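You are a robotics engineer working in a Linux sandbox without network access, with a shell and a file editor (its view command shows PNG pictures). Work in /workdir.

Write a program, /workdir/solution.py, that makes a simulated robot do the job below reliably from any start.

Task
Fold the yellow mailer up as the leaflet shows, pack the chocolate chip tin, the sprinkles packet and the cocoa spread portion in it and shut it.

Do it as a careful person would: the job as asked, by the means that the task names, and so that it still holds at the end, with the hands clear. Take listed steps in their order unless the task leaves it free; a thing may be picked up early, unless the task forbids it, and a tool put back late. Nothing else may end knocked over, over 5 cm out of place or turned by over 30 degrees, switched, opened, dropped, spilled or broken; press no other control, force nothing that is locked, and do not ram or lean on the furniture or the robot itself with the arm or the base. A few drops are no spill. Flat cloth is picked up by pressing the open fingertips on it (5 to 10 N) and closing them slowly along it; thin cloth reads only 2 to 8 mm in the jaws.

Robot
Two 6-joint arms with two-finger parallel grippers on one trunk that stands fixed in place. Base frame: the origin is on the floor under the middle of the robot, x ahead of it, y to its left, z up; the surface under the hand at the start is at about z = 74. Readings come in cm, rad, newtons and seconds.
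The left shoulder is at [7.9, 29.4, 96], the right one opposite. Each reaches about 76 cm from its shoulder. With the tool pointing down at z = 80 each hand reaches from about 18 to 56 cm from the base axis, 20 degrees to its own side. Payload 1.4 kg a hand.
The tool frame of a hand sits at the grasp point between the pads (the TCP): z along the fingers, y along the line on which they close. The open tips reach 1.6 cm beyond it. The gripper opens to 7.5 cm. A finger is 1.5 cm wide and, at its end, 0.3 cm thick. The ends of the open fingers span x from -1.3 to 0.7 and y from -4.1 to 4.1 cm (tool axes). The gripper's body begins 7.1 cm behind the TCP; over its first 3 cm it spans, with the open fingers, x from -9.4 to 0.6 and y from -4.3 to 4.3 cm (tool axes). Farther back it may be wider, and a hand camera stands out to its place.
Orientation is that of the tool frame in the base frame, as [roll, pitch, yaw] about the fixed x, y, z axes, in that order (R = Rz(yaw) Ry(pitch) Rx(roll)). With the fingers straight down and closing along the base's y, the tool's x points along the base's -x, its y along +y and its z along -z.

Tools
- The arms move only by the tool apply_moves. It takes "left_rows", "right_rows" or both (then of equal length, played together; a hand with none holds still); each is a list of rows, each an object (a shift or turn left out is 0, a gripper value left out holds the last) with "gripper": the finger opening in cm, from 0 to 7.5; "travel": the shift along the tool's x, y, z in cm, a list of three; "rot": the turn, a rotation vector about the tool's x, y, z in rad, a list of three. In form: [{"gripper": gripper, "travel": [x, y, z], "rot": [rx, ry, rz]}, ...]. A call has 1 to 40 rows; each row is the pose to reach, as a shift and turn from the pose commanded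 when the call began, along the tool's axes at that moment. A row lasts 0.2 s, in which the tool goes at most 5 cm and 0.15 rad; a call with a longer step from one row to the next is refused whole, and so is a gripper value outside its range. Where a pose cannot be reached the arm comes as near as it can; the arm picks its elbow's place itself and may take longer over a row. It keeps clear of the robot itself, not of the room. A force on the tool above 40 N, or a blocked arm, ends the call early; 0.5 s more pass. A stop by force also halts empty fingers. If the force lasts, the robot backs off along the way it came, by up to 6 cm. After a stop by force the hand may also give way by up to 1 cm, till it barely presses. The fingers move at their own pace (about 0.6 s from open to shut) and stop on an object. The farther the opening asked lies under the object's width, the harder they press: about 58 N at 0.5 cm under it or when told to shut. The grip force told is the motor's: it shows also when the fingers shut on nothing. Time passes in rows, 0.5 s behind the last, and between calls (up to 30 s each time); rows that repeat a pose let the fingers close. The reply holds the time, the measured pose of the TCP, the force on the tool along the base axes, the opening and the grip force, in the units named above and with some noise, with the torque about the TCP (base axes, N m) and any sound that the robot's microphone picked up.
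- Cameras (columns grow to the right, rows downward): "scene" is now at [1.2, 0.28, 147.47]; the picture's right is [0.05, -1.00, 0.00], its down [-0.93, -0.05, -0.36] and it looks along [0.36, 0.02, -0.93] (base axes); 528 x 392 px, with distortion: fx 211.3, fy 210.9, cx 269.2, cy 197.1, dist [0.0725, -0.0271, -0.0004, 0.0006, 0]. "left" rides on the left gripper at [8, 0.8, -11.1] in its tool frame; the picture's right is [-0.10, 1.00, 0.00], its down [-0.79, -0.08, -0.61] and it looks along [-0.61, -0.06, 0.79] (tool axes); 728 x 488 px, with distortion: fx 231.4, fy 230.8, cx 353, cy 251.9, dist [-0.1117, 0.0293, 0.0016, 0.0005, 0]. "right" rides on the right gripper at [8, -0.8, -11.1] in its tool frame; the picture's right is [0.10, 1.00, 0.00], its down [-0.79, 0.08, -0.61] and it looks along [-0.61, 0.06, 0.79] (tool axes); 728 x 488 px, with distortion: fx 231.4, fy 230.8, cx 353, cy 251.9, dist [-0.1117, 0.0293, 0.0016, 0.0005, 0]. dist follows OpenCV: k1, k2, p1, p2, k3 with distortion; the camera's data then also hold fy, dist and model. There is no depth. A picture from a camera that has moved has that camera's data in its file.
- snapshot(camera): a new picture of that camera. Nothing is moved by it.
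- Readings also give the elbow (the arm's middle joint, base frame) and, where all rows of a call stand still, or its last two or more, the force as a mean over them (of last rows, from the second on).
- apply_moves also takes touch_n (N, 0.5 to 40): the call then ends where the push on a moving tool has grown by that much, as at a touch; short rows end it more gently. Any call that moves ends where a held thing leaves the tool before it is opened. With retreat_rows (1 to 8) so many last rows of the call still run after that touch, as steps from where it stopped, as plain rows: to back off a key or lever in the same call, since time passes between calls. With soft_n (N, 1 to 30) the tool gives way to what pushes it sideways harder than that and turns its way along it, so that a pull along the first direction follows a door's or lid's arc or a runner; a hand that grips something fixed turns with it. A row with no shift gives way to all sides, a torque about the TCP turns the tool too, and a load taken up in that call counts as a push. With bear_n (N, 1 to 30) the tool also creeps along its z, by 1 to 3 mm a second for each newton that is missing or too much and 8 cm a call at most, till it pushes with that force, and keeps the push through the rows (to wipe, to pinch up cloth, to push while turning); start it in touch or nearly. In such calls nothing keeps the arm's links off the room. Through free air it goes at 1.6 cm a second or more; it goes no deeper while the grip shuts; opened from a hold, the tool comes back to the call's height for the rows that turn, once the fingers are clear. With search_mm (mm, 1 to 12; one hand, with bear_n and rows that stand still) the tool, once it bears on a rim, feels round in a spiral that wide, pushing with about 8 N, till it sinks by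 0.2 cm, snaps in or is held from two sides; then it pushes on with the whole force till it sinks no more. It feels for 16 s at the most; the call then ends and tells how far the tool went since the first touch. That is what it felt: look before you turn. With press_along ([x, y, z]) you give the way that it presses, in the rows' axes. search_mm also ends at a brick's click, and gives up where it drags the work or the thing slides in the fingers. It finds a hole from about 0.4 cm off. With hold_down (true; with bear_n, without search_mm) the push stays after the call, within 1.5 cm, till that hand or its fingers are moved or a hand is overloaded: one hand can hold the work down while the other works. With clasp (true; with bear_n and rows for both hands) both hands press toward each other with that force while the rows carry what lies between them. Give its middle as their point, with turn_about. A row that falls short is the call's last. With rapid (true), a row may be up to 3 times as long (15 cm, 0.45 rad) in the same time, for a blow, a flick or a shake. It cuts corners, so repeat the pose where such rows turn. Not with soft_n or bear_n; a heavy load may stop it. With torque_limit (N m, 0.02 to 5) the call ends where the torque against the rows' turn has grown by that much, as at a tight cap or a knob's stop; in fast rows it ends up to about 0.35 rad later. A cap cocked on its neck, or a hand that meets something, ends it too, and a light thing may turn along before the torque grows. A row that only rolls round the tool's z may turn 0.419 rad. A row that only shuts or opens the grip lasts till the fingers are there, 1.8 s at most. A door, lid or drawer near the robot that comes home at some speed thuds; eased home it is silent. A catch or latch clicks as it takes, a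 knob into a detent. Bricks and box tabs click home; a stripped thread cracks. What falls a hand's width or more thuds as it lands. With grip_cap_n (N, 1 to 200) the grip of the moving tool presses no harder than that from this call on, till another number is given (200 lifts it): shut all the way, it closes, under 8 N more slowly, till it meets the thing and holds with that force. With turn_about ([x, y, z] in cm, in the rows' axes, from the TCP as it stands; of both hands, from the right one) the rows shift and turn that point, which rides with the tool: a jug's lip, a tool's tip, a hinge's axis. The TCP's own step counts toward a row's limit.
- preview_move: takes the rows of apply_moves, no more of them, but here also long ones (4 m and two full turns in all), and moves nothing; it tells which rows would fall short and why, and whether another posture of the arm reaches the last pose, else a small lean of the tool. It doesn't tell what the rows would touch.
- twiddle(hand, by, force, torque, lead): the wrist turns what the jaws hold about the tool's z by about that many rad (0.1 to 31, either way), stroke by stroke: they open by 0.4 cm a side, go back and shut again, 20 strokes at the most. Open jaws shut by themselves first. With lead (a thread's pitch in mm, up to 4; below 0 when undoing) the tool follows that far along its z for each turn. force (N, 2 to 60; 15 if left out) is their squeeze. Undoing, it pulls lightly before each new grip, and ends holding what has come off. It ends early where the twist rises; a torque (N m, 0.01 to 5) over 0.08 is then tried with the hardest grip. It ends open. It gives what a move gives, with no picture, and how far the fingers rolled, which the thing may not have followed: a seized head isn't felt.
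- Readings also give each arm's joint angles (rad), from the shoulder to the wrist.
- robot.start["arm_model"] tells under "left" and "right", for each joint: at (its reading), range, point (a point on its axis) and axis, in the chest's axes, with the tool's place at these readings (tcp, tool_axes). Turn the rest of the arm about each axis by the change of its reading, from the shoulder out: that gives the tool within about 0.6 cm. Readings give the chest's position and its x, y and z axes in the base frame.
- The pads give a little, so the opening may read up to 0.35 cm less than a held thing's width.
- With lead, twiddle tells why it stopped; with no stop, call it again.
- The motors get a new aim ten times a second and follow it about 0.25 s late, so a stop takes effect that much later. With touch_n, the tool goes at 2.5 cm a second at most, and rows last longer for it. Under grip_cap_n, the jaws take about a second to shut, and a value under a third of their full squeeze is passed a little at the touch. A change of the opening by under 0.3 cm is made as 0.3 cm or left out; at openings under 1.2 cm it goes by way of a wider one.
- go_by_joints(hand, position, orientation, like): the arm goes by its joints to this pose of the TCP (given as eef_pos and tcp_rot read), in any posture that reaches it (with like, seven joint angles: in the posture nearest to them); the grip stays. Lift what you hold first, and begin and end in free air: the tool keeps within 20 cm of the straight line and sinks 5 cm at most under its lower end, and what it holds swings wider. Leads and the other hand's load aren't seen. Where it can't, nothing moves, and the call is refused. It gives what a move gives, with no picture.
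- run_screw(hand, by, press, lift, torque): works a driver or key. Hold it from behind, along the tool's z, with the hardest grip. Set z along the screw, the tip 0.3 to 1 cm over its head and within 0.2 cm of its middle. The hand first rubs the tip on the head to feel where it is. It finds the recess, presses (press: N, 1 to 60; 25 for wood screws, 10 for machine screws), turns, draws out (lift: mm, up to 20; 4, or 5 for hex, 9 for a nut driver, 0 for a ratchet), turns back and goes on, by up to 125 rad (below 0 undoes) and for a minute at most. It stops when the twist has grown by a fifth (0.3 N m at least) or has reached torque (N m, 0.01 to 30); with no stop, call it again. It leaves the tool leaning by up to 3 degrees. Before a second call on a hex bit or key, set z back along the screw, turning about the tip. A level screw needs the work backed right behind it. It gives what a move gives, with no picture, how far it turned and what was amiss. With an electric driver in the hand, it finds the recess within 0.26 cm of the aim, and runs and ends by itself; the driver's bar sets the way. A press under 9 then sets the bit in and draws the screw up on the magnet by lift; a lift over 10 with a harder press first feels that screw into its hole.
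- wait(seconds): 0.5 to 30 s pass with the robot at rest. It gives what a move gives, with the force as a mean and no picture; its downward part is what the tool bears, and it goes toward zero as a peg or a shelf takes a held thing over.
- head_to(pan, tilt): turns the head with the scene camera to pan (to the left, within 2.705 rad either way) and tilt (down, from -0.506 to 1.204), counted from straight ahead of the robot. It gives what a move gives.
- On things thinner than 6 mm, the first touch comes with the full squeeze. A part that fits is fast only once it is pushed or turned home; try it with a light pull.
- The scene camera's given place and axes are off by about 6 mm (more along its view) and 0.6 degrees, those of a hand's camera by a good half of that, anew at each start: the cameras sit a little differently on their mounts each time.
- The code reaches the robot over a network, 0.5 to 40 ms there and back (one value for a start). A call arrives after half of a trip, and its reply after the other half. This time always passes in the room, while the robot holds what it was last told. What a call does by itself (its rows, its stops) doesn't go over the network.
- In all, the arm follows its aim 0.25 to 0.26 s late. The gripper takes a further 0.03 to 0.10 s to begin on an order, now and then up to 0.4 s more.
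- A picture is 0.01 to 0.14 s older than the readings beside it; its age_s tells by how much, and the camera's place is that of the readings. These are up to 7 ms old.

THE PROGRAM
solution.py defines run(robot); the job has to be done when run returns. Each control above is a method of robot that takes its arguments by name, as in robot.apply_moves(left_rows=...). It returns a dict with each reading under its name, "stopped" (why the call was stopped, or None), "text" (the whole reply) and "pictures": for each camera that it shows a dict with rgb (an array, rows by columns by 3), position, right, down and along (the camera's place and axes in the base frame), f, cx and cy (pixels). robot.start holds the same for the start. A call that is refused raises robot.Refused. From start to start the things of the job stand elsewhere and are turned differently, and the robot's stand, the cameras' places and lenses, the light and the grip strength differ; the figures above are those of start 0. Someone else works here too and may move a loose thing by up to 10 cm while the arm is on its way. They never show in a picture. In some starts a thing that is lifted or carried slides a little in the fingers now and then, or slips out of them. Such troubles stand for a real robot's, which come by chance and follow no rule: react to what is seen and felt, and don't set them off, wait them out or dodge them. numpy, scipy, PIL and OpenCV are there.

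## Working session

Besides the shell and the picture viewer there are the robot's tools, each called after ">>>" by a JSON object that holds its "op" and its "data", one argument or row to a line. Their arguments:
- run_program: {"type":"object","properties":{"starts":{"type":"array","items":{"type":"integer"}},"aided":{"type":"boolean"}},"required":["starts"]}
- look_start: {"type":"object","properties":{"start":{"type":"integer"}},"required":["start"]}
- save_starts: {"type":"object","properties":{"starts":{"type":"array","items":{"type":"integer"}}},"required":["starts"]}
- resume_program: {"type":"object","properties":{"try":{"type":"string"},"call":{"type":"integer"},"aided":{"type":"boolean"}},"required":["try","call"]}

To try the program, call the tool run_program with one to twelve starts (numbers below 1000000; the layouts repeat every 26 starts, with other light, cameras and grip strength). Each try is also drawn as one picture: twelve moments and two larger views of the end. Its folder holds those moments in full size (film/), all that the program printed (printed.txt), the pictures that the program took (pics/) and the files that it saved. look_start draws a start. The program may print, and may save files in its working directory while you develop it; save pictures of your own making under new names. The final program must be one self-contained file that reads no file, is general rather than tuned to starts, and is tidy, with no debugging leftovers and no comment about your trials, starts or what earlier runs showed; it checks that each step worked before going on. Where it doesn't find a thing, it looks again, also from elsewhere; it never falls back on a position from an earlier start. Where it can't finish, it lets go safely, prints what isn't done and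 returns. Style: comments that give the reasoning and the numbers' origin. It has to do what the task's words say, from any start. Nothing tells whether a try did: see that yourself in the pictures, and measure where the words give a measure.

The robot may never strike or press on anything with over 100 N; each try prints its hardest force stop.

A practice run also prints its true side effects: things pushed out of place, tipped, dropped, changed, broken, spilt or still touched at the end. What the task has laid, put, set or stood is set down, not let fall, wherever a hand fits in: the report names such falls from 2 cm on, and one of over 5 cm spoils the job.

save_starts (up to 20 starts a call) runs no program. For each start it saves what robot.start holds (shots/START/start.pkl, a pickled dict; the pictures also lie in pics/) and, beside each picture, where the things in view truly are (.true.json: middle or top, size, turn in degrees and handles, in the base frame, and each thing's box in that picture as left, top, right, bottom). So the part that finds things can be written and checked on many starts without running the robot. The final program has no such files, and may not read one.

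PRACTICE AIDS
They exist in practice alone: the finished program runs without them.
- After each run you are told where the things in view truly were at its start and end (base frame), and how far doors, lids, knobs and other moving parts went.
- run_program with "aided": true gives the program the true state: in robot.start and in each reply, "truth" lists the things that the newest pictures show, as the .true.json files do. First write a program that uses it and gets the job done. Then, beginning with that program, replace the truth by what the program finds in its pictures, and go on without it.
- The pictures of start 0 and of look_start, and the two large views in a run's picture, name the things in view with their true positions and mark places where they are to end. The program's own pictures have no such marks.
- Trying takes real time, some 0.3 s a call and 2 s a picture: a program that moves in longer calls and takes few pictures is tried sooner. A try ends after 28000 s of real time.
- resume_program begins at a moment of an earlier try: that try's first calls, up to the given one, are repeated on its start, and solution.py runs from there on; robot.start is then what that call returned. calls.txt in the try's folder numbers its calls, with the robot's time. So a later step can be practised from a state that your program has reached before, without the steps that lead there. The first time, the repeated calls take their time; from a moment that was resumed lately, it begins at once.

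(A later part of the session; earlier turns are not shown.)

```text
truly, at the start (base frame, cm): yellow mailer middle [56.6, 14.7, 74.1], turned 120.0 degrees; chocolate chip tin middle [51.3, -30.3, 75.1], turned 113.0 degrees; yellow mailer inside top [56.2, 14.5, 74.2], turned 120.0 degrees; sprinkles packet middle [65.7, -20.4, 75.0], turned -24.0 degrees; cocoa spread portion middle [50.4, 44.6, 74.9], turned 11.0 degrees; yellow mailer tuck flap middle [34.6, 2.2, 74.1], turned to -0.0 degrees (shut 90.0, open 0.0); yellow mailer left lid wing middle [47.0, -3.4, 74.1], turned to 0.0 degrees (shut 90.0, open 0.0); yellow mailer right lid wing middle [36.1, 15.8, 74.1], turned to 0.0 degrees (shut 90.0, open 0.0); yellow mailer lid middle [41.7, 6.3, 74.1], turned to -0.0 degrees (shut 90.0, open 0.0); yellow mailer right back ear middle [43.4, 20.8, 74.1], turned to 0.0 degrees (shut 90.0, open 0.0); yellow mailer left back ear middle [55.1, 0.3, 74.1], turned to 0.0 degrees (shut 90.0, open 0.0); yellow mailer back wall middle [49.1, 10.5, 74.1], turned to -0.0 degrees (shut 90.0, open 0.0); yellow mailer right wall top middle [48.7, 28.5, 74.1], turned to 0.0 degrees (shut 90.0, open 0.0); yellow mailer right inner wall middle [47.2, 31.3, 74.1], turned to 0.0 degrees (shut 90.0, open 0.0); yellow mailer right outer wall middle [50.3, 25.7, 74.1], turned to -0.0 degrees (shut 90.0, open 0.0); yellow mailer left outer wall middle [62.8, 3.8, 74.1], turned to -0.0 degrees (shut 90.0, open 0.0)
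truly, at the end (base frame, cm): yellow mailer left wall top middle [42.5, 10.0, 80.1], turned to 87.7 degrees (shut 90.0, open 0.0); yellow mailer left outer wall middle [42.5, 10.2, 77.1], turned to 89.6 degrees (shut 90.0, open 0.0); yellow mailer right wall top middle [42.2, -8.8, 80.1], turned to 87.9 degrees (shut 90.0, open 0.0); yellow mailer left inner wall middle [42.5, 9.7, 77.2], turned to 91.9 degrees (shut 90.0, open 0.0); yellow mailer right outer wall middle [42.2, -9.0, 77.1], turned to 89.6 degrees (shut 90.0, open 0.0); hand tracker middle [65.8, -55.5, 80.2], turned -90.0 degrees; yellow mailer right inner wall middle [42.2, -8.5, 77.2], turned to 91.9 degrees (shut 90.0, open 0.0); spacer ring middle [38.8, 76.0, 75.1], turned -90.0 degrees; red tracker dock middle [65.8, -55.5, 76.9], turned -90.0 degrees
truly, parts that move: yellow mailer tuck flap turns from 90 (shut) to 0 (open) degrees: -0 at the start, -0.3 to 113.9 on the way, 88.7 at the end; yellow mailer left lid wing turns from 90 (shut) to 0 (open) degrees: 0 at the start, 0 to 162.1 on the way, 93 at the end; yellow mailer right lid wing turns from 90 (shut) to 0 (open) degrees: 0 at the start, -0.5 to 171.7 on the way, 98.5 at the end; yellow mailer lid turns from 90 (shut) to 0 (open) degrees: -0 at the start, -5.4 to 90.9 on the way, 90.9 at the end; yellow mailer right back ear turns from 90 (shut) to 0 (open) degrees: 0 at the start, -48.3 to 171.9 on the way, 89.5 at the end; yellow mailer left back ear turns from 90 (shut) to 0 (open) degrees: 0 at the start, -22 to 154.8 on the way, 89.5 at the end; yellow mailer back wall turns from 90 (shut) to 0 (open) degrees: -0 at the start, -0.1 to 157.8 on the way, 91.2 at the end; yellow mailer right wall top turns from 90 (shut) to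 0 (open) degrees: 0 at the start, -0.3 to 100.6 on the way, 87.9 at the end

start 204: the program ran to its end; ended at 913 s after 816 calls; force stops 0; side effects: none; picture: runs/087_start204/film.png
truly, at the start (base frame, cm): yellow mailer middle [45.8, -5.7, 74.1], turned -72.0 degrees; chocolate chip tin middle [41.2, -35.2, 75.1], turned -147.0 degrees; yellow mailer inside top [46.2, -5.6, 74.2], turned -72.0 degrees; sprinkles packet middle [51.7, -34.0, 75.0], turned -54.0 degrees; cocoa spread portion middle [55.5, 23.6, 74.9], turned 121.0 degrees; yellow mailer left front ear middle [34.1, 2.8, 74.1], turned to -0.0 degrees (shut 90.0, open 0.0); yellow mailer left outer wall middle [41.9, 6.2, 74.1], turned to -0.0 degrees (shut 90.0, open 0.0); yellow mailer left wall top middle [40.9, 9.3, 74.1], turned to 0.0 degrees (shut 90.0, open 0.0); yellow mailer front wall middle [37.7, -8.4, 74.1], turned to 0.0 degrees (shut 90.0, open 0.0); yellow mailer left inner wall middle [39.9, 12.3, 74.1], turned to 0.0 degrees (shut 90.0, open 0.0); yellow mailer right front ear middle [41.5, -19.6, 74.1], turned to -0.0 degrees (shut 90.0, open 0.0); yellow mailer left back ear middle [50.1, 8.1, 74.1], turned to 0.0 degrees (shut 90.0, open 0.0); yellow mailer right outer wall middle [49.8, -17.7, 74.1], turned to -0.0 degrees (shut 90.0, open 0.0); yellow mailer back wall middle [54.0, -3.0, 74.1], turned to -0.0 degrees (shut 90.0, open 0.0); yellow mailer right wall top middle [50.8, -20.8, 74.1], turned to 0.0 degrees (shut 90.0, open 0.0); yellow mailer right inner wall middle [51.8, -23.8, 74.1], turned to 0.0 degrees (shut 90.0, open 0.0)
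truly, at the end (base frame, cm): spacer ring middle [38.8, 66.0, 75.1], turned -90.0 degrees; yellow mailer left wall top middle [41.5, 9.5, 80.1], turned to 87.8 degrees (shut 90.0, open 0.0); yellow mailer right wall top middle [40.8, -9.3, 80.1], turned to 90.3 degrees (shut 90.0, open 0.0); spacer ring middle [38.8, 73.5, 75.1], turned -90.0 degrees; yellow mailer left outer wall middle [41.5, 9.7, 77.1], turned to 89.6 degrees (shut 90.0, open 0.0); yellow mailer right outer wall middle [40.8, -9.5, 77.1], turned to 89.6 degrees (shut 90.0, open 0.0); yellow mailer left inner wall middle [41.5, 9.2, 77.2], turned to 92.0 degrees (shut 90.0, open 0.0); yellow mailer right inner wall middle [40.8, -9.0, 77.1], turned to 89.6 degrees (shut 90.0, open 0.0); yellow mailer right lid wing middle [40.7, -8.5, 77.6], turned to 94.1 degrees (shut 90.0, open 0.0); medium tier middle [51.3, 72.0, 75.5], turned -90.0 degrees
truly, parts that move: yellow mailer left front ear turns from 90 (shut) to 0 (open) degrees: -0 at the start, -9.2 to 154 on the way, 89.5 at the end; yellow mailer left outer wall turns from 90 (shut) to 0 (open) degrees: -0 at the start, -0 to 90.4 on the way, 89.6 at the end; yellow mailer left wall top turns from 90 (shut) to 0 (open) degrees: 0 at the start, -0.1 to 100.4 on the way, 87.8 at the end; yellow mailer front wall turns from 90 (shut) to 0 (open) degrees: 0 at the start, 0 to 142.3 on the way, 89.2 at the end; yellow mailer left inner wall turns from 90 (shut) to 0 (open) degrees: 0 at the start, 0 to 102.9 on the way, 92 at the end; yellow mailer right front ear turns from 90 (shut) to 0 (open) degrees: -0 at the start, -9.2 to 152.6 on the way, 89.5 at the end; yellow mailer left back ear turns from 90 (shut) to 0 (open) degrees: 0 at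 the start, -25.1 to 155.4 on the way, 89.5 at the end; yellow mailer right outer wall turns from 90 (shut) to 0 (open) degrees: -0 at the start, -0 to 90.4 on the way, 89.6 at the end

start 205: the program ran to its end; ended at 958 s after 806 calls; force stops 0; side effects: none; picture: runs/087_start205/film.png
truly, at the start (base frame, cm): yellow mailer middle [49.0, 8.6, 74.1], turned 161.0 degrees; chocolate chip tin middle [47.2, -37.1, 75.1], turned 169.0 degrees; yellow mailer inside top [48.9, 8.2, 74.2], turned 161.0 degrees; sprinkles packet middle [56.6, -26.3, 75.0], turned 5.0 degrees; cocoa spread portion middle [49.1, 40.9, 74.9], turned 46.0 degrees; yellow mailer right wall top middle [34.1, 13.9, 74.1], turned to 0.0 degrees (shut 90.0, open 0.0); yellow mailer right inner wall middle [31.1, 14.9, 74.1], turned to 0.0 degrees (shut 90.0, open 0.0); yellow mailer right outer wall middle [37.1, 12.8, 74.1], turned to -0.0 degrees (shut 90.0, open 0.0); yellow mailer right front ear middle [40.7, 20.5, 74.1], turned to -0.0 degrees (shut 90.0, open 0.0); yellow mailer right back ear middle [35.1, 4.6, 74.1], turned to 0.0 degrees (shut 90.0, open 0.0); yellow mailer tuck flap middle [40.6, -15.2, 74.1], turned to -0.0 degrees (shut 90.0, open 0.0); yellow mailer front wall middle [51.8, 16.7, 74.1], turned to 0.0 degrees (shut 90.0, open 0.0); yellow mailer right lid wing middle [32.9, -4.0, 74.1], turned to 0.0 degrees (shut 90.0, open 0.0); yellow mailer lid middle [43.3, -7.5, 74.1], turned to -0.0 degrees (shut 90.0, open 0.0); yellow mailer back wall middle [46.1, 0.5, 74.1], turned to -0.0 degrees (shut 90.0, open 0.0); yellow mailer left lid wing middle [53.6, -11.3, 74.1], turned to 0.0 degrees (shut 90.0, open 0.0)
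truly, at the end (base frame, cm): spacer ring middle [33.8, 71.0, 75.1], turned -90.0 degrees; yellow mailer left wall top middle [41.9, 10.8, 80.1], turned to 87.2 degrees (shut 90.0, open 0.0); yellow mailer left outer wall middle [41.9, 11.1, 77.1], turned to 89.6 degrees (shut 90.0, open 0.0); hand tracker middle [60.8, -60.5, 80.2], turned -90.0 degrees; yellow mailer left inner wall middle [41.9, 10.6, 77.2], turned to 92.4 degrees (shut 90.0, open 0.0); yellow mailer right wall top middle [41.8, -7.9, 80.1], turned to 87.0 degrees (shut 90.0, open 0.0); red tracker dock middle [60.8, -60.5, 76.9], turned -90.0 degrees; yellow mailer right outer wall middle [41.8, -8.2, 77.1], turned to 89.6 degrees (shut 90.0, open 0.0); yellow mailer right inner wall middle [41.8, -7.7, 77.2], turned to 92.9 degrees (shut 90.0, open 0.0); spacer ring middle [33.8, 78.5, 75.1], turned -90.0 degrees; medium tier middle [46.3, 77.0, 75.5], turned -90.0 degrees
truly, parts that move: yellow mailer right wall top turns from 90 (shut) to 0 (open) degrees: 0 at the start, -0.2 to 94.1 on the way, 87 at the end; yellow mailer right inner wall turns from 90 (shut) to 0 (open) degrees: 0 at the start, 0 to 108.2 on the way, 92.9 at the end; yellow mailer right outer wall turns from 90 (shut) to 0 (open) degrees: -0 at the start, -0 to 90.4 on the way, 89.6 at the end; yellow mailer right front ear turns from 90 (shut) to 0 (open) degrees: -0 at the start, -12.2 to 160.6 on the way, 89.5 at the end; yellow mailer right back ear turns from 90 (shut) to 0 (open) degrees: 0 at the start, -53.6 to 171.4 on the way, 89.5 at the end; yellow mailer tuck flap turns from 90 (shut) to 0 (open) degrees: -0 at the start, -0.5 to 114.8 on the way, 88.6 at the end; yellow mailer front wall turns from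 90 (shut) to 0 (open) degrees: 0 at the start, 0 to 143.9 on the way, 89.2 at the end; yellow mailer right lid wing turns from 90 (shut) to 0 (open) degrees: 0 at the start, 0 to 164.8 on the way, 94.3 at the end

start 206: the program ran to its end; ended at 1004 s after 862 calls; force stops 0; side effects: none; picture: runs/087_start206/film.png
truly, at the start (base frame, cm): yellow mailer middle [45.4, 12.5, 74.1], turned 69.0 degrees; chocolate chip tin middle [44.5, -27.1, 75.1], turned 114.0 degrees; yellow mailer inside top [45.0, 12.6, 74.2], turned 69.0 degrees; sprinkles packet middle [56.6, -4.1, 75.0], turned 176.0 degrees; cocoa spread portion middle [41.8, 38.6, 74.9], turned -86.0 degrees; yellow mailer lid middle [29.5, 18.6, 74.1], turned to -0.0 degrees (shut 90.0, open 0.0); yellow mailer right lid wing middle [33.3, 29.0, 74.1], turned to 0.0 degrees (shut 90.0, open 0.0); yellow mailer left inner wall middle [38.6, -5.2, 74.1], turned to 0.0 degrees (shut 90.0, open 0.0); yellow mailer back wall middle [37.4, 15.6, 74.1], turned to -0.0 degrees (shut 90.0, open 0.0); yellow mailer left wall top middle [39.7, -2.3, 74.1], turned to 0.0 degrees (shut 90.0, open 0.0); yellow mailer right back ear middle [41.8, 26.5, 74.1], turned to 0.0 degrees (shut 90.0, open 0.0); yellow mailer tuck flap middle [21.8, 21.6, 74.1], turned to -0.0 degrees (shut 90.0, open 0.0); yellow mailer left outer wall middle [40.9, 0.7, 74.1], turned to -0.0 degrees (shut 90.0, open 0.0); yellow mailer left back ear middle [33.3, 4.5, 74.1], turned to 0.0 degrees (shut 90.0, open 0.0); yellow mailer left lid wing middle [25.4, 8.4, 74.1], turned to 0.0 degrees (shut 90.0, open 0.0); yellow mailer right outer wall middle [49.9, 24.2, 74.1], turned to -0.0 degrees (shut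 90.0, open 0.0)
truly, at the end (base frame, cm): hand tracker middle [60.8, -50.5, 80.2], turned -90.0 degrees; red tracker dock middle [60.8, -50.5, 76.9], turned -90.0 degrees; yellow mailer left wall top middle [41.6, 10.5, 80.1], turned to 91.4 degrees (shut 90.0, open 0.0); yellow mailer left outer wall middle [41.6, 10.7, 77.1], turned to 89.6 degrees (shut 90.0, open 0.0); yellow mailer right wall top middle [40.5, -8.2, 80.1], turned to 86.7 degrees (shut 90.0, open 0.0); yellow mailer left inner wall middle [41.5, 10.2, 77.1], turned to 88.3 degrees (shut 90.0, open 0.0); yellow mailer left lid wing middle [41.4, 9.7, 77.6], turned to 94.6 degrees (shut 90.0, open 0.0); hand tracker middle [60.8, -62.5, 80.2], turned -90.0 degrees; yellow mailer right outer wall middle [40.5, -8.4, 77.1], turned to 89.6 degrees (shut 90.0, open 0.0); yellow mailer right inner wall middle [40.5, -8.0, 77.2], turned to 93.1 degrees (shut 90.0, open 0.0); yellow tracker dock middle [60.8, -62.5, 76.9], turned -90.0 degrees; spacer ring middle [33.8, 81.0, 75.1], turned -90.0 degrees
truly, parts that move: yellow mailer lid turns from 90 (shut) to 0 (open) degrees: -0 at the start, -5.5 to 91 on the way, 91 at the end; yellow mailer right lid wing turns from 90 (shut) to 0 (open) degrees: 0 at the start, 0 to 165.8 on the way, 94.8 at the end; yellow mailer left inner wall turns from 90 (shut) to 0 (open) degrees: 0 at the start, 0 to 108.2 on the way, 88.3 at the end; yellow mailer back wall turns from 90 (shut) to 0 (open) degrees: -0 at the start, -0.1 to 160.4 on the way, 91.2 at the end; yellow mailer left wall top turns from 90 (shut) to 0 (open) degrees: 0 at the start, -0.1 to 100.6 on the way, 91.4 at the end; yellow mailer right back ear turns from 90 (shut) to 0 (open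) degrees: 0 at the start, -58.2 to 171.9 on the way, 89.6 at the end; yellow mailer tuck flap turns from 90 (shut) to 0 (open) degrees: -0 at the start, -0 to 115.4 on the way, 88.6 at the end; yellow mailer left outer wall turns from 90 (shut) to 0 (open) degrees: -0 at the start, -0.2 to 90.5 on the way, 89.6 at the end

start 207: the program ran to its end; ended at 951 s after 809 calls; force stops 0; side effects: none; picture: runs/087_start207/film.png
truly, at the start (base frame, cm): yellow mailer middle [46.7, -7.3, 74.1], turned -121.0 degrees; chocolate chip tin middle [47.5, -47.1, 75.1], turned 67.0 degrees; yellow mailer inside top [47.1, -7.5, 74.2], turned -121.0 degrees; sprinkles packet middle [46.3, -35.1, 75.0], turned 145.0 degrees; cocoa spread portion middle [48.6, 24.7, 74.9], turned 15.0 degrees; yellow mailer front wall middle [39.4, -2.8, 74.1], turned to 0.0 degrees (shut 90.0, open 0.0); yellow mailer left front ear middle [45.7, 7.2, 74.1], turned to -0.0 degrees (shut 90.0, open 0.0); yellow mailer right front ear middle [33.4, -12.9, 74.1], turned to -0.0 degrees (shut 90.0, open 0.0); yellow mailer left outer wall middle [53.3, 3.5, 74.1], turned to -0.0 degrees (shut 90.0, open 0.0); yellow mailer left wall top middle [55.0, 6.3, 74.1], turned to 0.0 degrees (shut 90.0, open 0.0); yellow mailer left inner wall middle [56.6, 9.0, 74.1], turned to 0.0 degrees (shut 90.0, open 0.0); yellow mailer right outer wall middle [40.2, -18.0, 74.1], turned to -0.0 degrees (shut 90.0, open 0.0); yellow mailer right wall top middle [38.5, -20.8, 74.1], turned to 0.0 degrees (shut 90.0, open 0.0); yellow mailer back wall middle [54.1, -11.7, 74.1], turned to -0.0 degrees (shut 90.0, open 0.0); yellow mailer left back ear middle [60.1, -1.6, 74.1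], turned to 0.0 degrees (shut 90.0, open 0.0); yellow mailer right inner wall middle [36.8, -23.5, 74.1], turned to 0.0 degrees (shut 90.0, open 0.0)
truly, at the end (base frame, cm): spacer ring middle [38.8, 61.0, 75.1], turned -90.0 degrees; spacer ring middle [38.8, 68.5, 75.1], turned -90.0 degrees; yellow mailer left wall top middle [40.5, 10.4, 80.1], turned to 87.1 degrees (shut 90.0, open 0.0); yellow mailer left outer wall middle [40.5, 10.6, 77.1], turned to 89.6 degrees (shut 90.0, open 0.0); medium tier middle [51.3, 67.0, 75.5], turned -90.0 degrees; yellow mailer right wall top middle [39.9, -8.4, 80.1], turned to 87.3 degrees (shut 90.0, open 0.0); yellow mailer left inner wall middle [40.5, 10.1, 77.2], turned to 92.6 degrees (shut 90.0, open 0.0); yellow mailer right outer wall middle [39.8, -8.6, 77.1], turned to 89.6 degrees (shut 90.0, open 0.0); yellow mailer right inner wall middle [39.9, -8.1, 77.2], turned to 92.6 degrees (shut 90.0, open 0.0); spacer ring middle [38.8, 76.0, 75.1], turned -90.0 degrees
truly, parts that move: yellow mailer front wall turns from 90 (shut) to 0 (open) degrees: 0 at the start, 0 to 142.1 on the way, 89.2 at the end; yellow mailer left front ear turns from 90 (shut) to 0 (open) degrees: -0 at the start, -8.7 to 150.9 on the way, 89.5 at the end; yellow mailer right front ear turns from 90 (shut) to 0 (open) degrees: -0 at the start, -8.7 to 157.6 on the way, 89.5 at the end; yellow mailer left outer wall turns from 90 (shut) to 0 (open) degrees: -0 at the start, -0.2 to 90.4 on the way, 89.6 at the end; yellow mailer left wall top turns from 90 (shut) to 0 (open) degrees: 0 at the start, -0.1 to 99.9 on the way, 87.1 at the end; yellow mailer left inner wall turns from 90 (shut) to 0 (open) degrees: 0 at the start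, 0 to 102.3 on the way, 92.6 at the end; yellow mailer right outer wall turns from 90 (shut) to 0 (open) degrees: -0 at the start, -0 to 90.4 on the way, 89.6 at the end; yellow mailer right wall top turns from 90 (shut) to 0 (open) degrees: 0 at the start, -0.2 to 100.1 on the way, 87.3 at the end

start 208: the program ran to its end; ended at 911 s after 784 calls; force stops 0; side effects: none; picture: runs/087_start208/film.png
truly, at the start (base frame, cm): yellow mailer middle [48.3, 9.7, 74.1], turned -168.0 degrees; chocolate chip tin middle [39.1, -17.9, 75.1], turned 157.0 degrees; yellow mailer inside top [48.4, 9.3, 74.2], turned -168.0 degrees; sprinkles packet middle [63.9, -23.0, 75.0], turned 111.0 degrees; cocoa spread portion middle [52.9, 41.4, 74.9], turned 156.0 degrees; yellow mailer right lid wing middle [41.3, -9.5, 74.1], turned to 0.0 degrees (shut 90.0, open 0.0); yellow mailer right back ear middle [38.6, -1.1, 74.1], turned to 0.0 degrees (shut 90.0, open 0.0); yellow mailer right front ear middle [35.0, 15.4, 74.1], turned to -0.0 degrees (shut 90.0, open 0.0); yellow mailer right wall top middle [32.9, 6.3, 74.1], turned to -0.0 degrees (shut 90.0, open 0.0); yellow mailer right inner wall middle [29.8, 5.6, 74.1], turned to -0.0 degrees (shut 90.0, open 0.0); yellow mailer right outer wall middle [36.0, 7.0, 74.1], turned to -0.0 degrees (shut 90.0, open 0.0); yellow mailer front wall middle [46.5, 18.1, 74.1], turned to 0.0 degrees (shut 90.0, open 0.0); yellow mailer lid middle [52.0, -7.0, 74.1], turned to -0.0 degrees (shut 90.0, open 0.0); yellow mailer tuck flap middle [53.8, -15.0, 74.1], turned to -0.0 degrees (shut 90.0, open 0.0); yellow mailer back wall middle [50.2, 1.3, 74.1], turned to -0.0 degrees (shut 90.0,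 open 0.0); yellow mailer left front ear middle [58.0, 20.5, 74.1], turned to -0.0 degrees (shut 90.0, open 0.0)
truly, at the end (base frame, cm): spacer ring middle [38.8, 71.0, 75.1], turned -90.0 degrees; yellow mailer right wall top middle [41.2, -9.7, 80.1], turned to 85.2 degrees (shut 90.0, open 0.0); yellow mailer left wall top middle [42.7, 9.0, 80.1], turned to 92.7 degrees (shut 90.0, open 0.0); yellow mailer right outer wall middle [41.1, -9.9, 77.1], turned to 89.6 degrees (shut 90.0, open 0.0); yellow mailer right inner wall middle [41.2, -9.4, 77.2], turned to 94.6 degrees (shut 90.0, open 0.0); yellow mailer left outer wall middle [42.8, 9.2, 77.1], turned to 89.6 degrees (shut 90.0, open 0.0); yellow mailer left inner wall middle [42.7, 8.7, 77.1], turned to 87.0 degrees (shut 90.0, open 0.0); yellow mailer left lid wing middle [42.6, 8.1, 77.7], turned to 95.9 degrees (shut 90.0, open 0.0); hand tracker middle [65.8, -60.5, 80.2], turned -90.0 degrees; spacer ring middle [38.8, 78.5, 75.1], turned -90.0 degrees; red tracker dock middle [65.8, -60.5, 76.9], turned -90.0 degrees
truly, parts that move: yellow mailer right lid wing turns from 90 (shut) to 0 (open) degrees: 0 at the start, 0 to 165 on the way, 94.4 at the end; yellow mailer right back ear turns from 90 (shut) to 0 (open) degrees: 0 at the start, -54.9 to 166.4 on the way, 89.5 at the end; yellow mailer right front ear turns from 90 (shut) to 0 (open) degrees: -0 at the start, -7.7 to 166.6 on the way, 89.5 at the end; yellow mailer right wall top turns from 90 (shut) to 0 (open) degrees: -0 at the start, -0.2 to 101 on the way, 85.2 at the end; yellow mailer right inner wall turns from 90 (shut) to 0 (open) degrees: -0 at the start, -0 to 104.3 on the way, 94.6 at the end; yellow mailer right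 outer wall turns from 90 (shut) to 0 (open) degrees: -0 at the start, -0 to 90.5 on the way, 89.6 at the end; yellow mailer front wall turns from 90 (shut) to 0 (open) degrees: 0 at the start, 0 to 141.6 on the way, 89.2 at the end; yellow mailer lid turns from 90 (shut) to 0 (open) degrees: -0 at the start, -5.2 to 90.9 on the way, 90.9 at the end

start 209: the program ran to its end; ended at 973 s after 847 calls; force stops 0; side effects: none; picture: runs/087_start209/film.png
truly, at the start (base frame, cm): yellow mailer middle [51.1, 4.6, 74.1], turned 4.0 degrees; chocolate chip tin middle [41.0, -24.5, 75.1], turned -114.0 degrees; yellow mailer inside top [51.1, 5.0, 74.2], turned 4.0 degrees; sprinkles packet middle [58.6, -29.4, 75.0], turned 90.0 degrees; cocoa spread portion middle [32.9, 36.1, 74.9], turned 59.0 degrees; yellow mailer left front ear middle [40.0, -4.7, 74.1], turned to -0.0 degrees (shut 90.0, open 0.0); yellow mailer left back ear middle [38.7, 12.1, 74.1], turned to 0.0 degrees (shut 90.0, open 0.0); yellow mailer left inner wall middle [32.1, 3.2, 74.1], turned to 0.0 degrees (shut 90.0, open 0.0); yellow mailer left wall top middle [35.3, 3.4, 74.1], turned to 0.0 degrees (shut 90.0, open 0.0); yellow mailer left outer wall middle [38.5, 3.6, 74.1], turned to -0.0 degrees (shut 90.0, open 0.0); yellow mailer left lid wing middle [38.8, 21.0, 74.1], turned to 0.0 degrees (shut 90.0, open 0.0); yellow mailer front wall middle [51.7, -3.9, 74.1], turned to 0.0 degrees (shut 90.0, open 0.0); yellow mailer back wall middle [50.4, 13.2, 74.1], turned to -0.0 degrees (shut 90.0, open 0.0); yellow mailer lid middle [49.8, 21.6, 74.1], turned to -0.0 degrees (shut 90.0, open 0.0); yellow mailer tuck flap middle [49.2, 29.8, 74.1],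 turned to -0.0 degrees (shut 90.0, open 0.0); yellow mailer right front ear middle [63.5, -2.9, 74.1], turned to -0.0 degrees (shut 90.0, open 0.0)
truly, at the end (base frame, cm): hand tracker middle [60.8, -55.5, 80.2], turned -90.0 degrees; yellow mailer left wall top middle [41.3, 10.3, 80.1], turned to 85.3 degrees (shut 90.0, open 0.0); red tracker dock middle [60.8, -55.5, 76.9], turned -90.0 degrees; yellow mailer left outer wall middle [41.3, 10.5, 77.1], turned to 89.6 degrees (shut 90.0, open 0.0); yellow mailer right wall top middle [41.3, -8.5, 80.1], turned to 87.3 degrees (shut 90.0, open 0.0); yellow mailer left inner wall middle [41.3, 10.0, 77.2], turned to 94.4 degrees (shut 90.0, open 0.0); yellow mailer right outer wall middle [41.3, -8.7, 77.1], turned to 89.6 degrees (shut 90.0, open 0.0); yellow mailer right inner wall middle [41.3, -8.2, 77.2], turned to 92.5 degrees (shut 90.0, open 0.0); spacer ring middle [33.8, 76.0, 75.1], turned -90.0 degrees; hand tracker middle [60.8, -67.5, 80.2], turned -90.0 degrees; yellow tracker dock middle [60.8, -67.5, 76.9], turned -90.0 degrees
truly, parts that move: yellow mailer left front ear turns from 90 (shut) to 0 (open) degrees: -0 at the start, -19.7 to 151.3 on the way, 89.5 at the end; yellow mailer left back ear turns from 90 (shut) to 0 (open) degrees: 0 at the start, -27.4 to 156.7 on the way, 89.5 at the end; yellow mailer left inner wall turns from 90 (shut) to 0 (open) degrees: 0 at the start, 0 to 107.2 on the way, 94.4 at the end; yellow mailer left wall top turns from 90 (shut) to 0 (open) degrees: 0 at the start, -0.2 to 100.3 on the way, 85.3 at the end; yellow mailer left outer wall turns from 90 (shut) to 0 (open) degrees: -0 at the start, -0.1 to 90.4 on the way, 89.6 at the end; yellow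 mailer left lid wing turns from 90 (shut) to 0 (open) degrees: 0 at the start, 0 to 172 on the way, 98.6 at the end; yellow mailer front wall turns from 90 (shut) to 0 (open) degrees: 0 at the start, 0 to 146.2 on the way, 89.2 at the end; yellow mailer back wall turns from 90 (shut) to 0 (open) degrees: -0 at the start, -0.1 to 160.5 on the way, 91.2 at the end

start 210: the program ran to its end; ended at 921 s after 792 calls; force stops 0; side effects: none; picture: runs/087_start210/film.png
truly, at the start (base frame, cm): yellow mailer middle [42.1, -3.7, 74.1], turned -89.0 degrees; chocolate chip tin middle [38.4, -33.7, 75.1], turned -120.0 degrees; yellow mailer inside top [42.5, -3.7, 74.2], turned -89.0 degrees; sprinkles packet middle [56.4, -26.1, 75.0], turned -97.0 degrees; cocoa spread portion middle [38.7, 35.4, 74.9], turned 151.0 degrees; yellow mailer left front ear middle [33.3, 7.9, 74.1], turned to -0.0 degrees (shut 90.0, open 0.0); yellow mailer front wall middle [33.5, -3.9, 74.1], turned to 0.0 degrees (shut 90.0, open 0.0); yellow mailer right front ear middle [33.9, -15.7, 74.1], turned to -0.0 degrees (shut 90.0, open 0.0); yellow mailer left outer wall middle [41.8, 8.9, 74.1], turned to -0.0 degrees (shut 90.0, open 0.0); yellow mailer left wall top middle [41.7, 12.1, 74.1], turned to 0.0 degrees (shut 90.0, open 0.0); yellow mailer left inner wall middle [41.6, 15.3, 74.1], turned to 0.0 degrees (shut 90.0, open 0.0); yellow mailer right outer wall middle [42.4, -16.3, 74.1], turned to -0.0 degrees (shut 90.0, open 0.0); yellow mailer right wall top middle [42.5, -19.5, 74.1], turned to 0.0 degrees (shut 90.0, open 0.0); yellow mailer right inner wall middle [42.5, -22.7, 74.1], turned to 0.0 degrees (shut 90.0, open 0.0);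 yellow mailer left back ear middle [50.2, 8.3, 74.1], turned to 0.0 degrees (shut 90.0, open 0.0); yellow mailer back wall middle [50.7, -3.5, 74.1], turned to -0.0 degrees (shut 90.0, open 0.0)
truly, at the end (base frame, cm): spacer ring middle [33.8, 66.0, 75.1], turned -90.0 degrees; yellow mailer left wall top middle [43.8, 11.6, 80.1], turned to 85.4 degrees (shut 90.0, open 0.0); spacer ring middle [33.8, 73.5, 75.1], turned -90.0 degrees; yellow mailer left outer wall middle [43.8, 11.9, 77.1], turned to 89.6 degrees (shut 90.0, open 0.0); yellow mailer left inner wall middle [43.8, 11.4, 77.2], turned to 94.4 degrees (shut 90.0, open 0.0); medium tier middle [46.3, 72.0, 75.5], turned -90.0 degrees; yellow mailer right wall top middle [43.0, -7.1, 80.1], turned to 90.7 degrees (shut 90.0, open 0.0); yellow mailer right outer wall middle [43.0, -7.3, 77.1], turned to 89.6 degrees (shut 90.0, open 0.0); yellow mailer right inner wall middle [43.1, -6.8, 77.1], turned to 89.2 degrees (shut 90.0, open 0.0); hand tracker middle [60.8, -65.5, 80.2], turned -90.0 degrees; yellow mailer right lid wing middle [43.0, -6.4, 77.6], turned to 91.3 degrees (shut 90.0, open 0.0); red tracker dock middle [60.8, -65.5, 76.9], turned -90.0 degrees; spacer ring middle [33.8, 81.0, 75.1], turned -90.0 degrees
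truly, parts that move: yellow mailer left front ear turns from 90 (shut) to 0 (open) degrees: -0 at the start, -8.9 to 155.6 on the way, 89.5 at the end; yellow mailer front wall turns from 90 (shut) to 0 (open) degrees: 0 at the start, 0 to 142.2 on the way, 89.2 at the end; yellow mailer right front ear turns from 90 (shut) to 0 (open) degrees: -0 at the start, -8.9 to 162.8 on the way, 89.5 at the end; yellow mailer left outer wall turns from 90 (shut) to 0 (open) degrees: -0 at the start, -0.2 to 90.4 on the way, 89.6 at the end; yellow mailer left wall top turns from 90 (shut) to 0 (open) degrees: 0 at the start, -0.1 to 100 on the way, 85.4 at the end; yellow mailer left inner wall turns from 90 (shut) to 0 (open) degrees: 0 at the start, 0 to 105.6 on the way, 94.4 at the end; yellow mailer right outer wall turns from 90 (shut) to 0 (open) degrees: -0 at the start, -0 to 90.4 on the way, 89.6 at the end; yellow mailer right wall top turns from 90 (shut) to 0 (open) degrees: 0 at the start, -0.2 to 100.7 on the way, 90.7 at the end

start 211: the program ran to its end; ended at 904 s after 798 calls; force stops 0; side effects: none; picture: runs/087_start211/film.png
truly, at the start (base frame, cm): yellow mailer middle [47.0, 4.7, 74.1], turned -162.0 degrees; chocolate chip tin middle [40.0, -22.6, 75.1], turned -3.0 degrees; yellow mailer inside top [47.1, 4.3, 74.2], turned -162.0 degrees; sprinkles packet middle [68.5, -21.3, 75.0], turned 122.0 degrees; cocoa spread portion middle [43.8, 29.0, 74.9], turned -69.0 degrees; yellow mailer right lid wing middle [42.0, -15.1, 74.1], turned to 0.0 degrees (shut 90.0, open 0.0); yellow mailer right back ear middle [38.4, -7.0, 74.1], turned to 0.0 degrees (shut 90.0, open 0.0); yellow mailer right inner wall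 middle [29.0, -1.3, 74.1], turned to -0.0 degrees (shut 90.0, open 0.0); yellow mailer right wall top middle [32.0, -0.3, 74.1], turned to -0.0 degrees (shut 90.0, open 0.0); yellow mailer right outer wall middle [35.0, 0.7, 74.1], turned to -0.0 degrees (shut 90.0, open 0.0); yellow mailer lid middle [52.4, -11.5, 74.1], turned to -0.0 degrees (shut 90.0, open 0.0); yellow mailer tuck flap middle [55.0, -19.3, 74.1], turned to -0.0 degrees (shut 90.0, open 0.0); yellow mailer right front ear middle [33.1, 9.0, 74.1], turned to -0.0 degrees (shut 90.0, open 0.0); yellow mailer back wall middle [49.7, -3.5, 74.1], turned to -0.0 degrees (shut 90.0, open 0.0); yellow mailer front wall middle [44.3, 12.8, 74.1], turned to 0.0 degrees (shut 90.0, open 0.0); yellow mailer left lid wing middle [62.9, -8.2, 74.1], turned to 0.0 degrees (shut 90.0, open 0.0)
truly, at the end (base frame, cm): spacer ring middle [38.8, 71.0, 75.1], turned -90.0 degrees; yellow mailer left wall top middle [42.3, 10.4, 80.1], turned to 87.3 degrees (shut 90.0, open 0.0); yellow mailer right wall top middle [41.5, -8.4, 80.1], turned to 88.2 degrees (shut 90.0, open 0.0); yellow mailer left outer wall middle [42.3, 10.6, 77.1], turned to 89.6 degrees (shut 90.0, open 0.0); yellow mailer left inner wall middle [42.3, 10.1, 77.2], turned to 92.4 degrees (shut 90.0, open 0.0); yellow mailer right outer wall middle [41.5, -8.6, 77.1], turned to 89.6 degrees (shut 90.0, open 0.0); yellow mailer right inner wall middle [41.5, -8.1, 77.2], turned to 91.7 degrees (shut 90.0, open 0.0); yellow mailer right lid wing middle [41.4, -7.8, 77.6], turned to 89.6 degrees (shut 90.0, open 0.0); hand tracker middle [65.8, -60.5, 80.2], turned -90.0 degrees; spacer ring middle [38.8, 78.5, 75.1], turned -90.0 degrees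; red tracker dock middle [65.8, -60.5, 76.9], turned -90.0 degrees
truly, parts that move: yellow mailer right lid wing turns from 90 (shut) to 0 (open) degrees: 0 at the start, -0.3 to 156.5 on the way, 89.6 at the end; yellow mailer right back ear turns from 90 (shut) to 0 (open) degrees: 0 at the start, -53.5 to 165.9 on the way, 89.5 at the end; yellow mailer right inner wall turns from 90 (shut) to 0 (open) degrees: -0 at the start, -0 to 104.4 on the way, 91.7 at the end; yellow mailer right wall top turns from 90 (shut) to 0 (open) degrees: -0 at the start, -0.2 to 100.8 on the way, 88.2 at the end; yellow mailer right outer wall turns from 90 (shut) to 0 (open) degrees: -0 at the start, -0 to 90.4 on the way, 89.6 at the end; yellow mailer lid turns from 90 (shut) to 0 (open) degrees: -0 at the start, -3.2 to 91 on the way, 91 at the end; yellow mailer tuck flap turns from 90 (shut) to 0 (open) degrees: -0 at the start, -1.9 to 114 on the way, 88.6 at the end; yellow mailer right front ear turns from 90 (shut) to 0 (open) degrees: -0 at the start, -8.6 to 159.5 on the way, 89.5 at the end
```

```bash
cd /workdir; cp solution.py dev/final_087.py; for s in $(seq 200 211); do echo "== $s: $(wc -c < runs/087_start$s/printed.txt) bytes: $(head -c 300 runs/087_start$s/printed.txt)"; done; ls runs/087_start200; ls runs/087_start200/film; ls runs/087_start200/pics | wc -l; ls runs/087_start200/pics | tail -30
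```

```text
== 200: 0 bytes: 
== 201: 0 bytes: 
== 202: 0 bytes: 
== 203: 0 bytes: 
== 204: 0 bytes: 
== 205: 0 bytes: 
== 206: 0 bytes: 
== 207: 0 bytes: 
== 208: 0 bytes: 
== 209: 0 bytes: 
== 210: 0 bytes: 
== 211: 0 bytes: 
calls.txt
film
film.png
pics
printed.txt
solution.py
00_0s.png
01_48s.png
02_125s.png
03_181s.png
04_316s.png
05_427s.png
06_548s.png
07_635s.png
08_745s.png
09_856s.png
10_966s.png
11_972s.png
264
771_left.json
771_left.png
774_scene.json
774_scene.png
775_left.json
775_left.png
776_right.json
776_right.png
779_left.json
779_left.png
808_scene.json
808_scene.png
809_left.json
809_left.png
810_right.json
810_right.png
813_right.json
813_right.png
814_scene.json
814_scene.png
881_right.json
881_right.png
882_scene.json
882_scene.png
885_scene.json
885_scene.png
886_left.json
886_left.png
887_right.json
887_right.png
```

View /workdir/runs/087_start204/film.png

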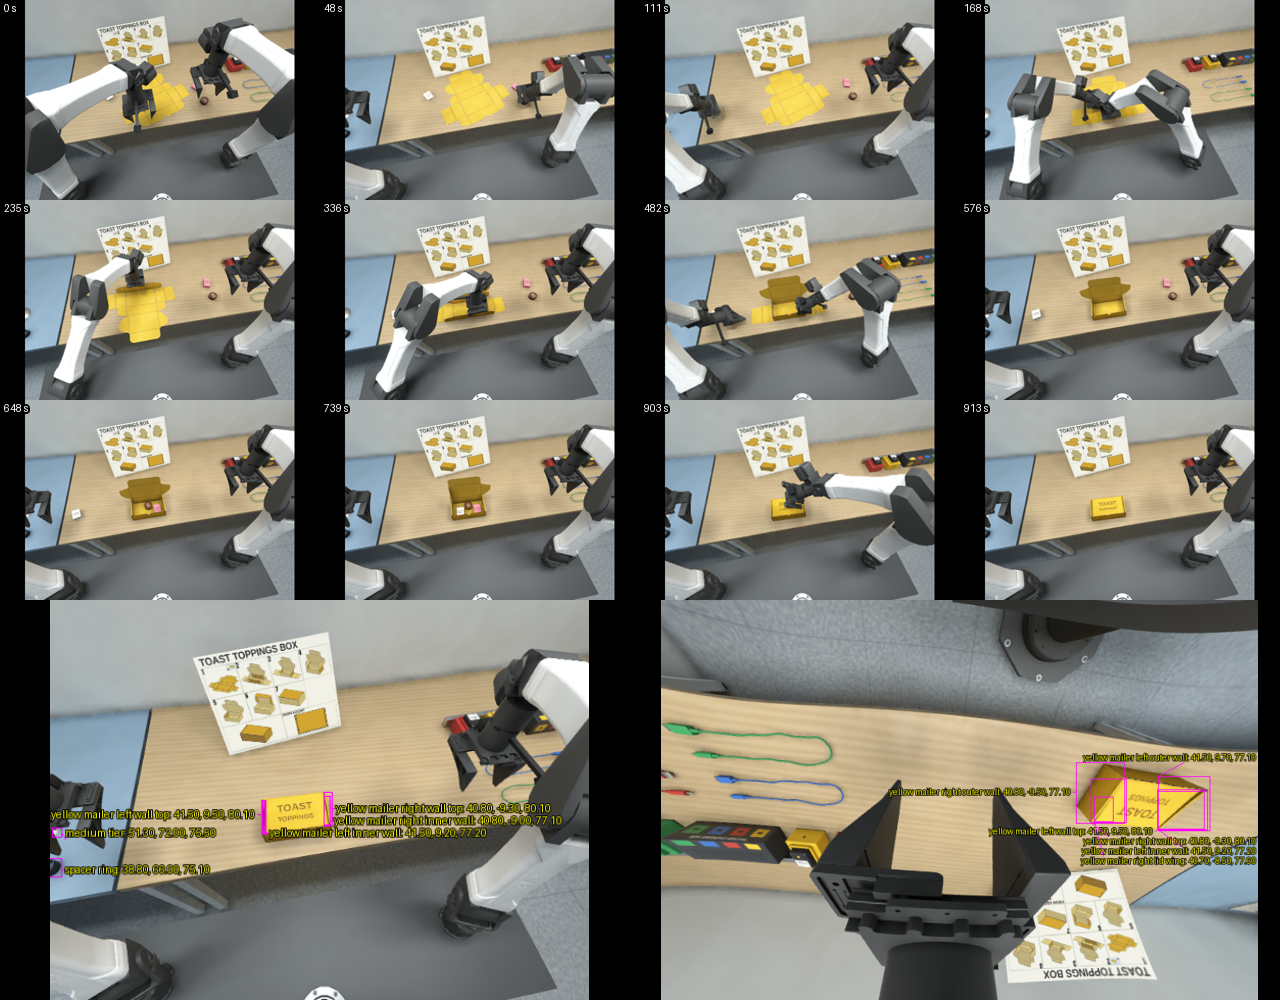

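```bash
cd /workdir && cat > dev/endmont.py <<'EOF'
import sys, glob, json, cv2, numpy as np
run = sys.argv[1]; starts = sys.argv[2:]
def crop(path, P, half, size):
    cam = json.load(open(path[:-4] + '.json')); im = cv2.imread(path)
    R = np.array([cam['right'], cam['down'], cam['along']]); d = R @ (np.array(P) - np.array(cam['position']))
    K = np.array([[cam['f'], 0, cam['cx']], [0, cam.get('fy', cam['f']), cam['cy']], [0, 0, 1.]])
    px = cv2.projectPoints(d.reshape(1, 3), np.zeros(3), np.zeros(3), K, np.array(cam['dist'], float))[0].ravel()
    h = half * cam['f'] / d[2]
    M = np.array([[size / 2 / h, 0, size / 2 - px[0] * size / 2 / h], [0, size / 2 / h, size / 2 - px[1] * size / 2 / h]])
    return cv2.warpAffine(im, M, (size, size), flags=cv2.INTER_CUBIC)
tiles = []
for s in starts:
    d = f'runs/{run}_start{s}/pics/'
    sc = sorted(glob.glob(d + '*_scene.png'), key=lambda p: int(p.split('/')[-1].split('_')[0]))
    idx = [int(p.split('/')[-1].split('_')[0]) for p in sc]
    # last scene picture before the long gap of the tuck
    k = max(i for i in range(len(idx) - 1) if idx[i + 1] - idx[i] > 35)
    a = crop(sc[k], [43, 1, 78], 15, 260); b = crop(sc[-1], [42, 1, 78], 15, 260)
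    cv2.putText(a, f'{s} #{idx[k]}', (4, 16), 0, .55, (0, 0, 255), 2)
    tiles.append(np.hstack([a, b]))
while len(tiles) % 3: tiles.append(np.zeros_like(tiles[0]))
cv2.imwrite('v/a.png', np.vstack([np.hstack(tiles[i:i + 3]) for i in range(0, len(tiles), 3)]))
EOF
python3 dev/endmont.py 087 $(seq 200 211)
```

```text
(no output)
```

View /workdir/v/a.png

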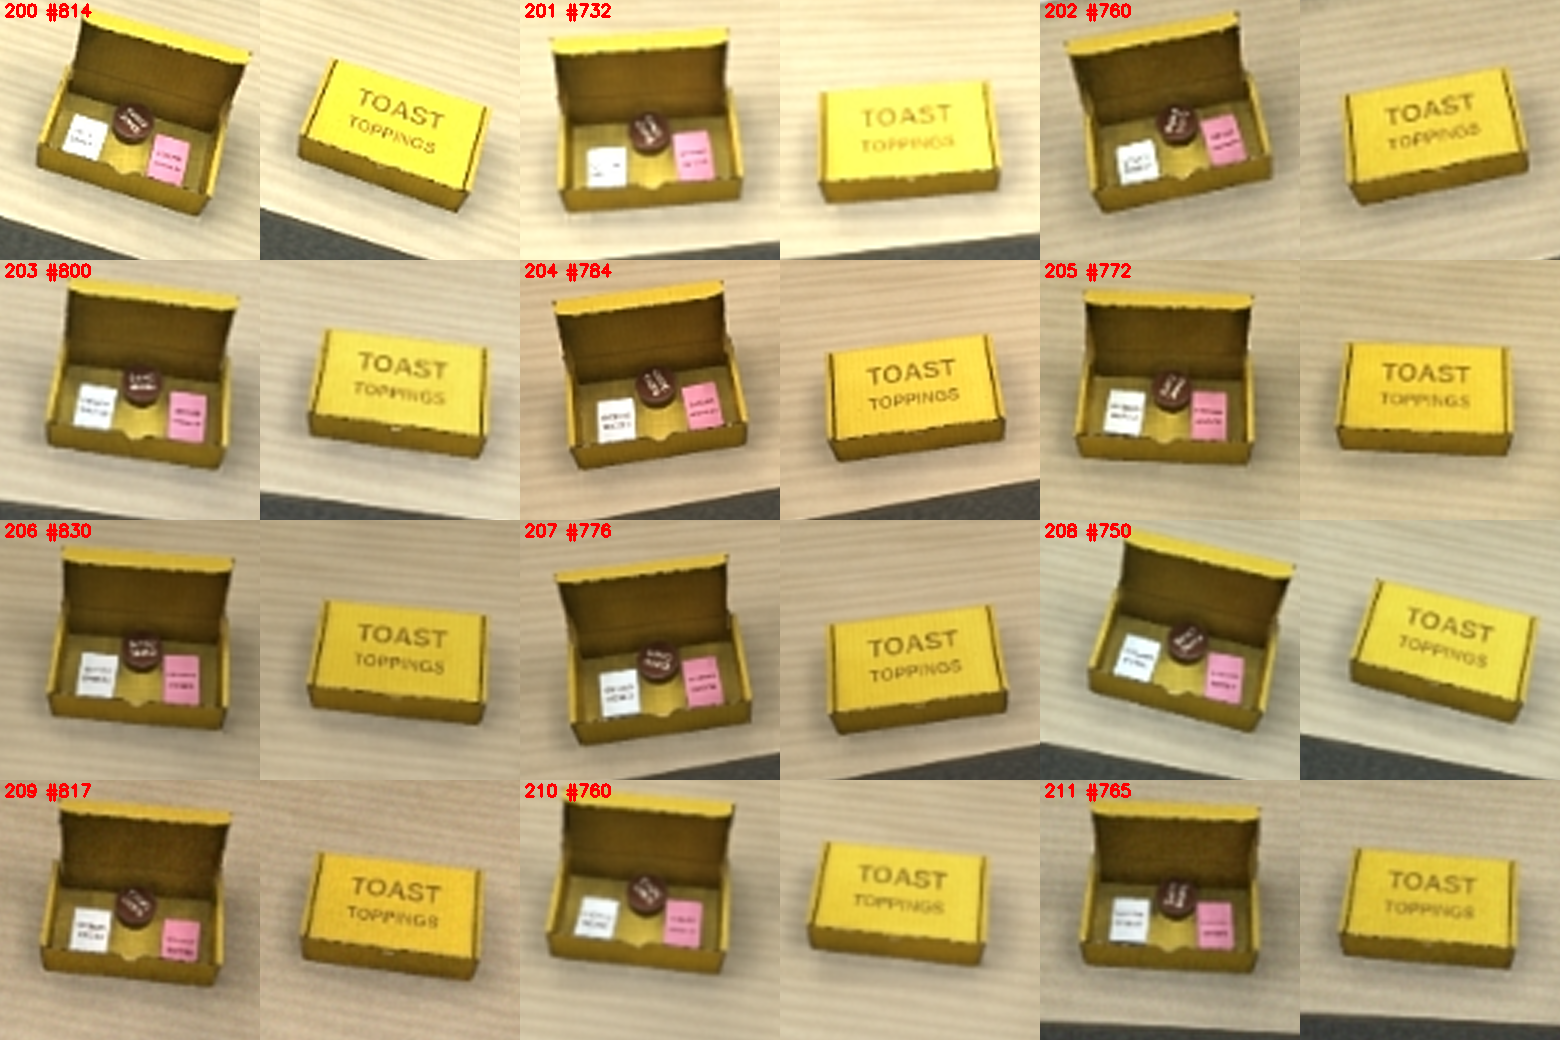

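```bash
cd /workdir; head -5 runs/087_start200/calls.txt | cut -c1-220; for s in $(seq 200 211); do echo "== $s: $(grep -ic 'stop\|left the\|slip\|thud' runs/087_start$s/calls.txt)"; done; grep -ih 'stop\|left the\|slip\|thud' runs/087_start2*/calls.txt | cut -c1-200 | head -20
```

```text
1 0.1 s preview_move
2 4.3 s apply_moves
3 4.3 s snapshot
4 4.3 s snapshot
5 4.3 s snapshot
== 200: 0
== 201: 0
== 202: 0
== 203: 0
== 204: 0
== 205: 0
== 206: 0
== 207: 0
== 208: 0
== 209: 0
== 210: 0
== 211: 0
```

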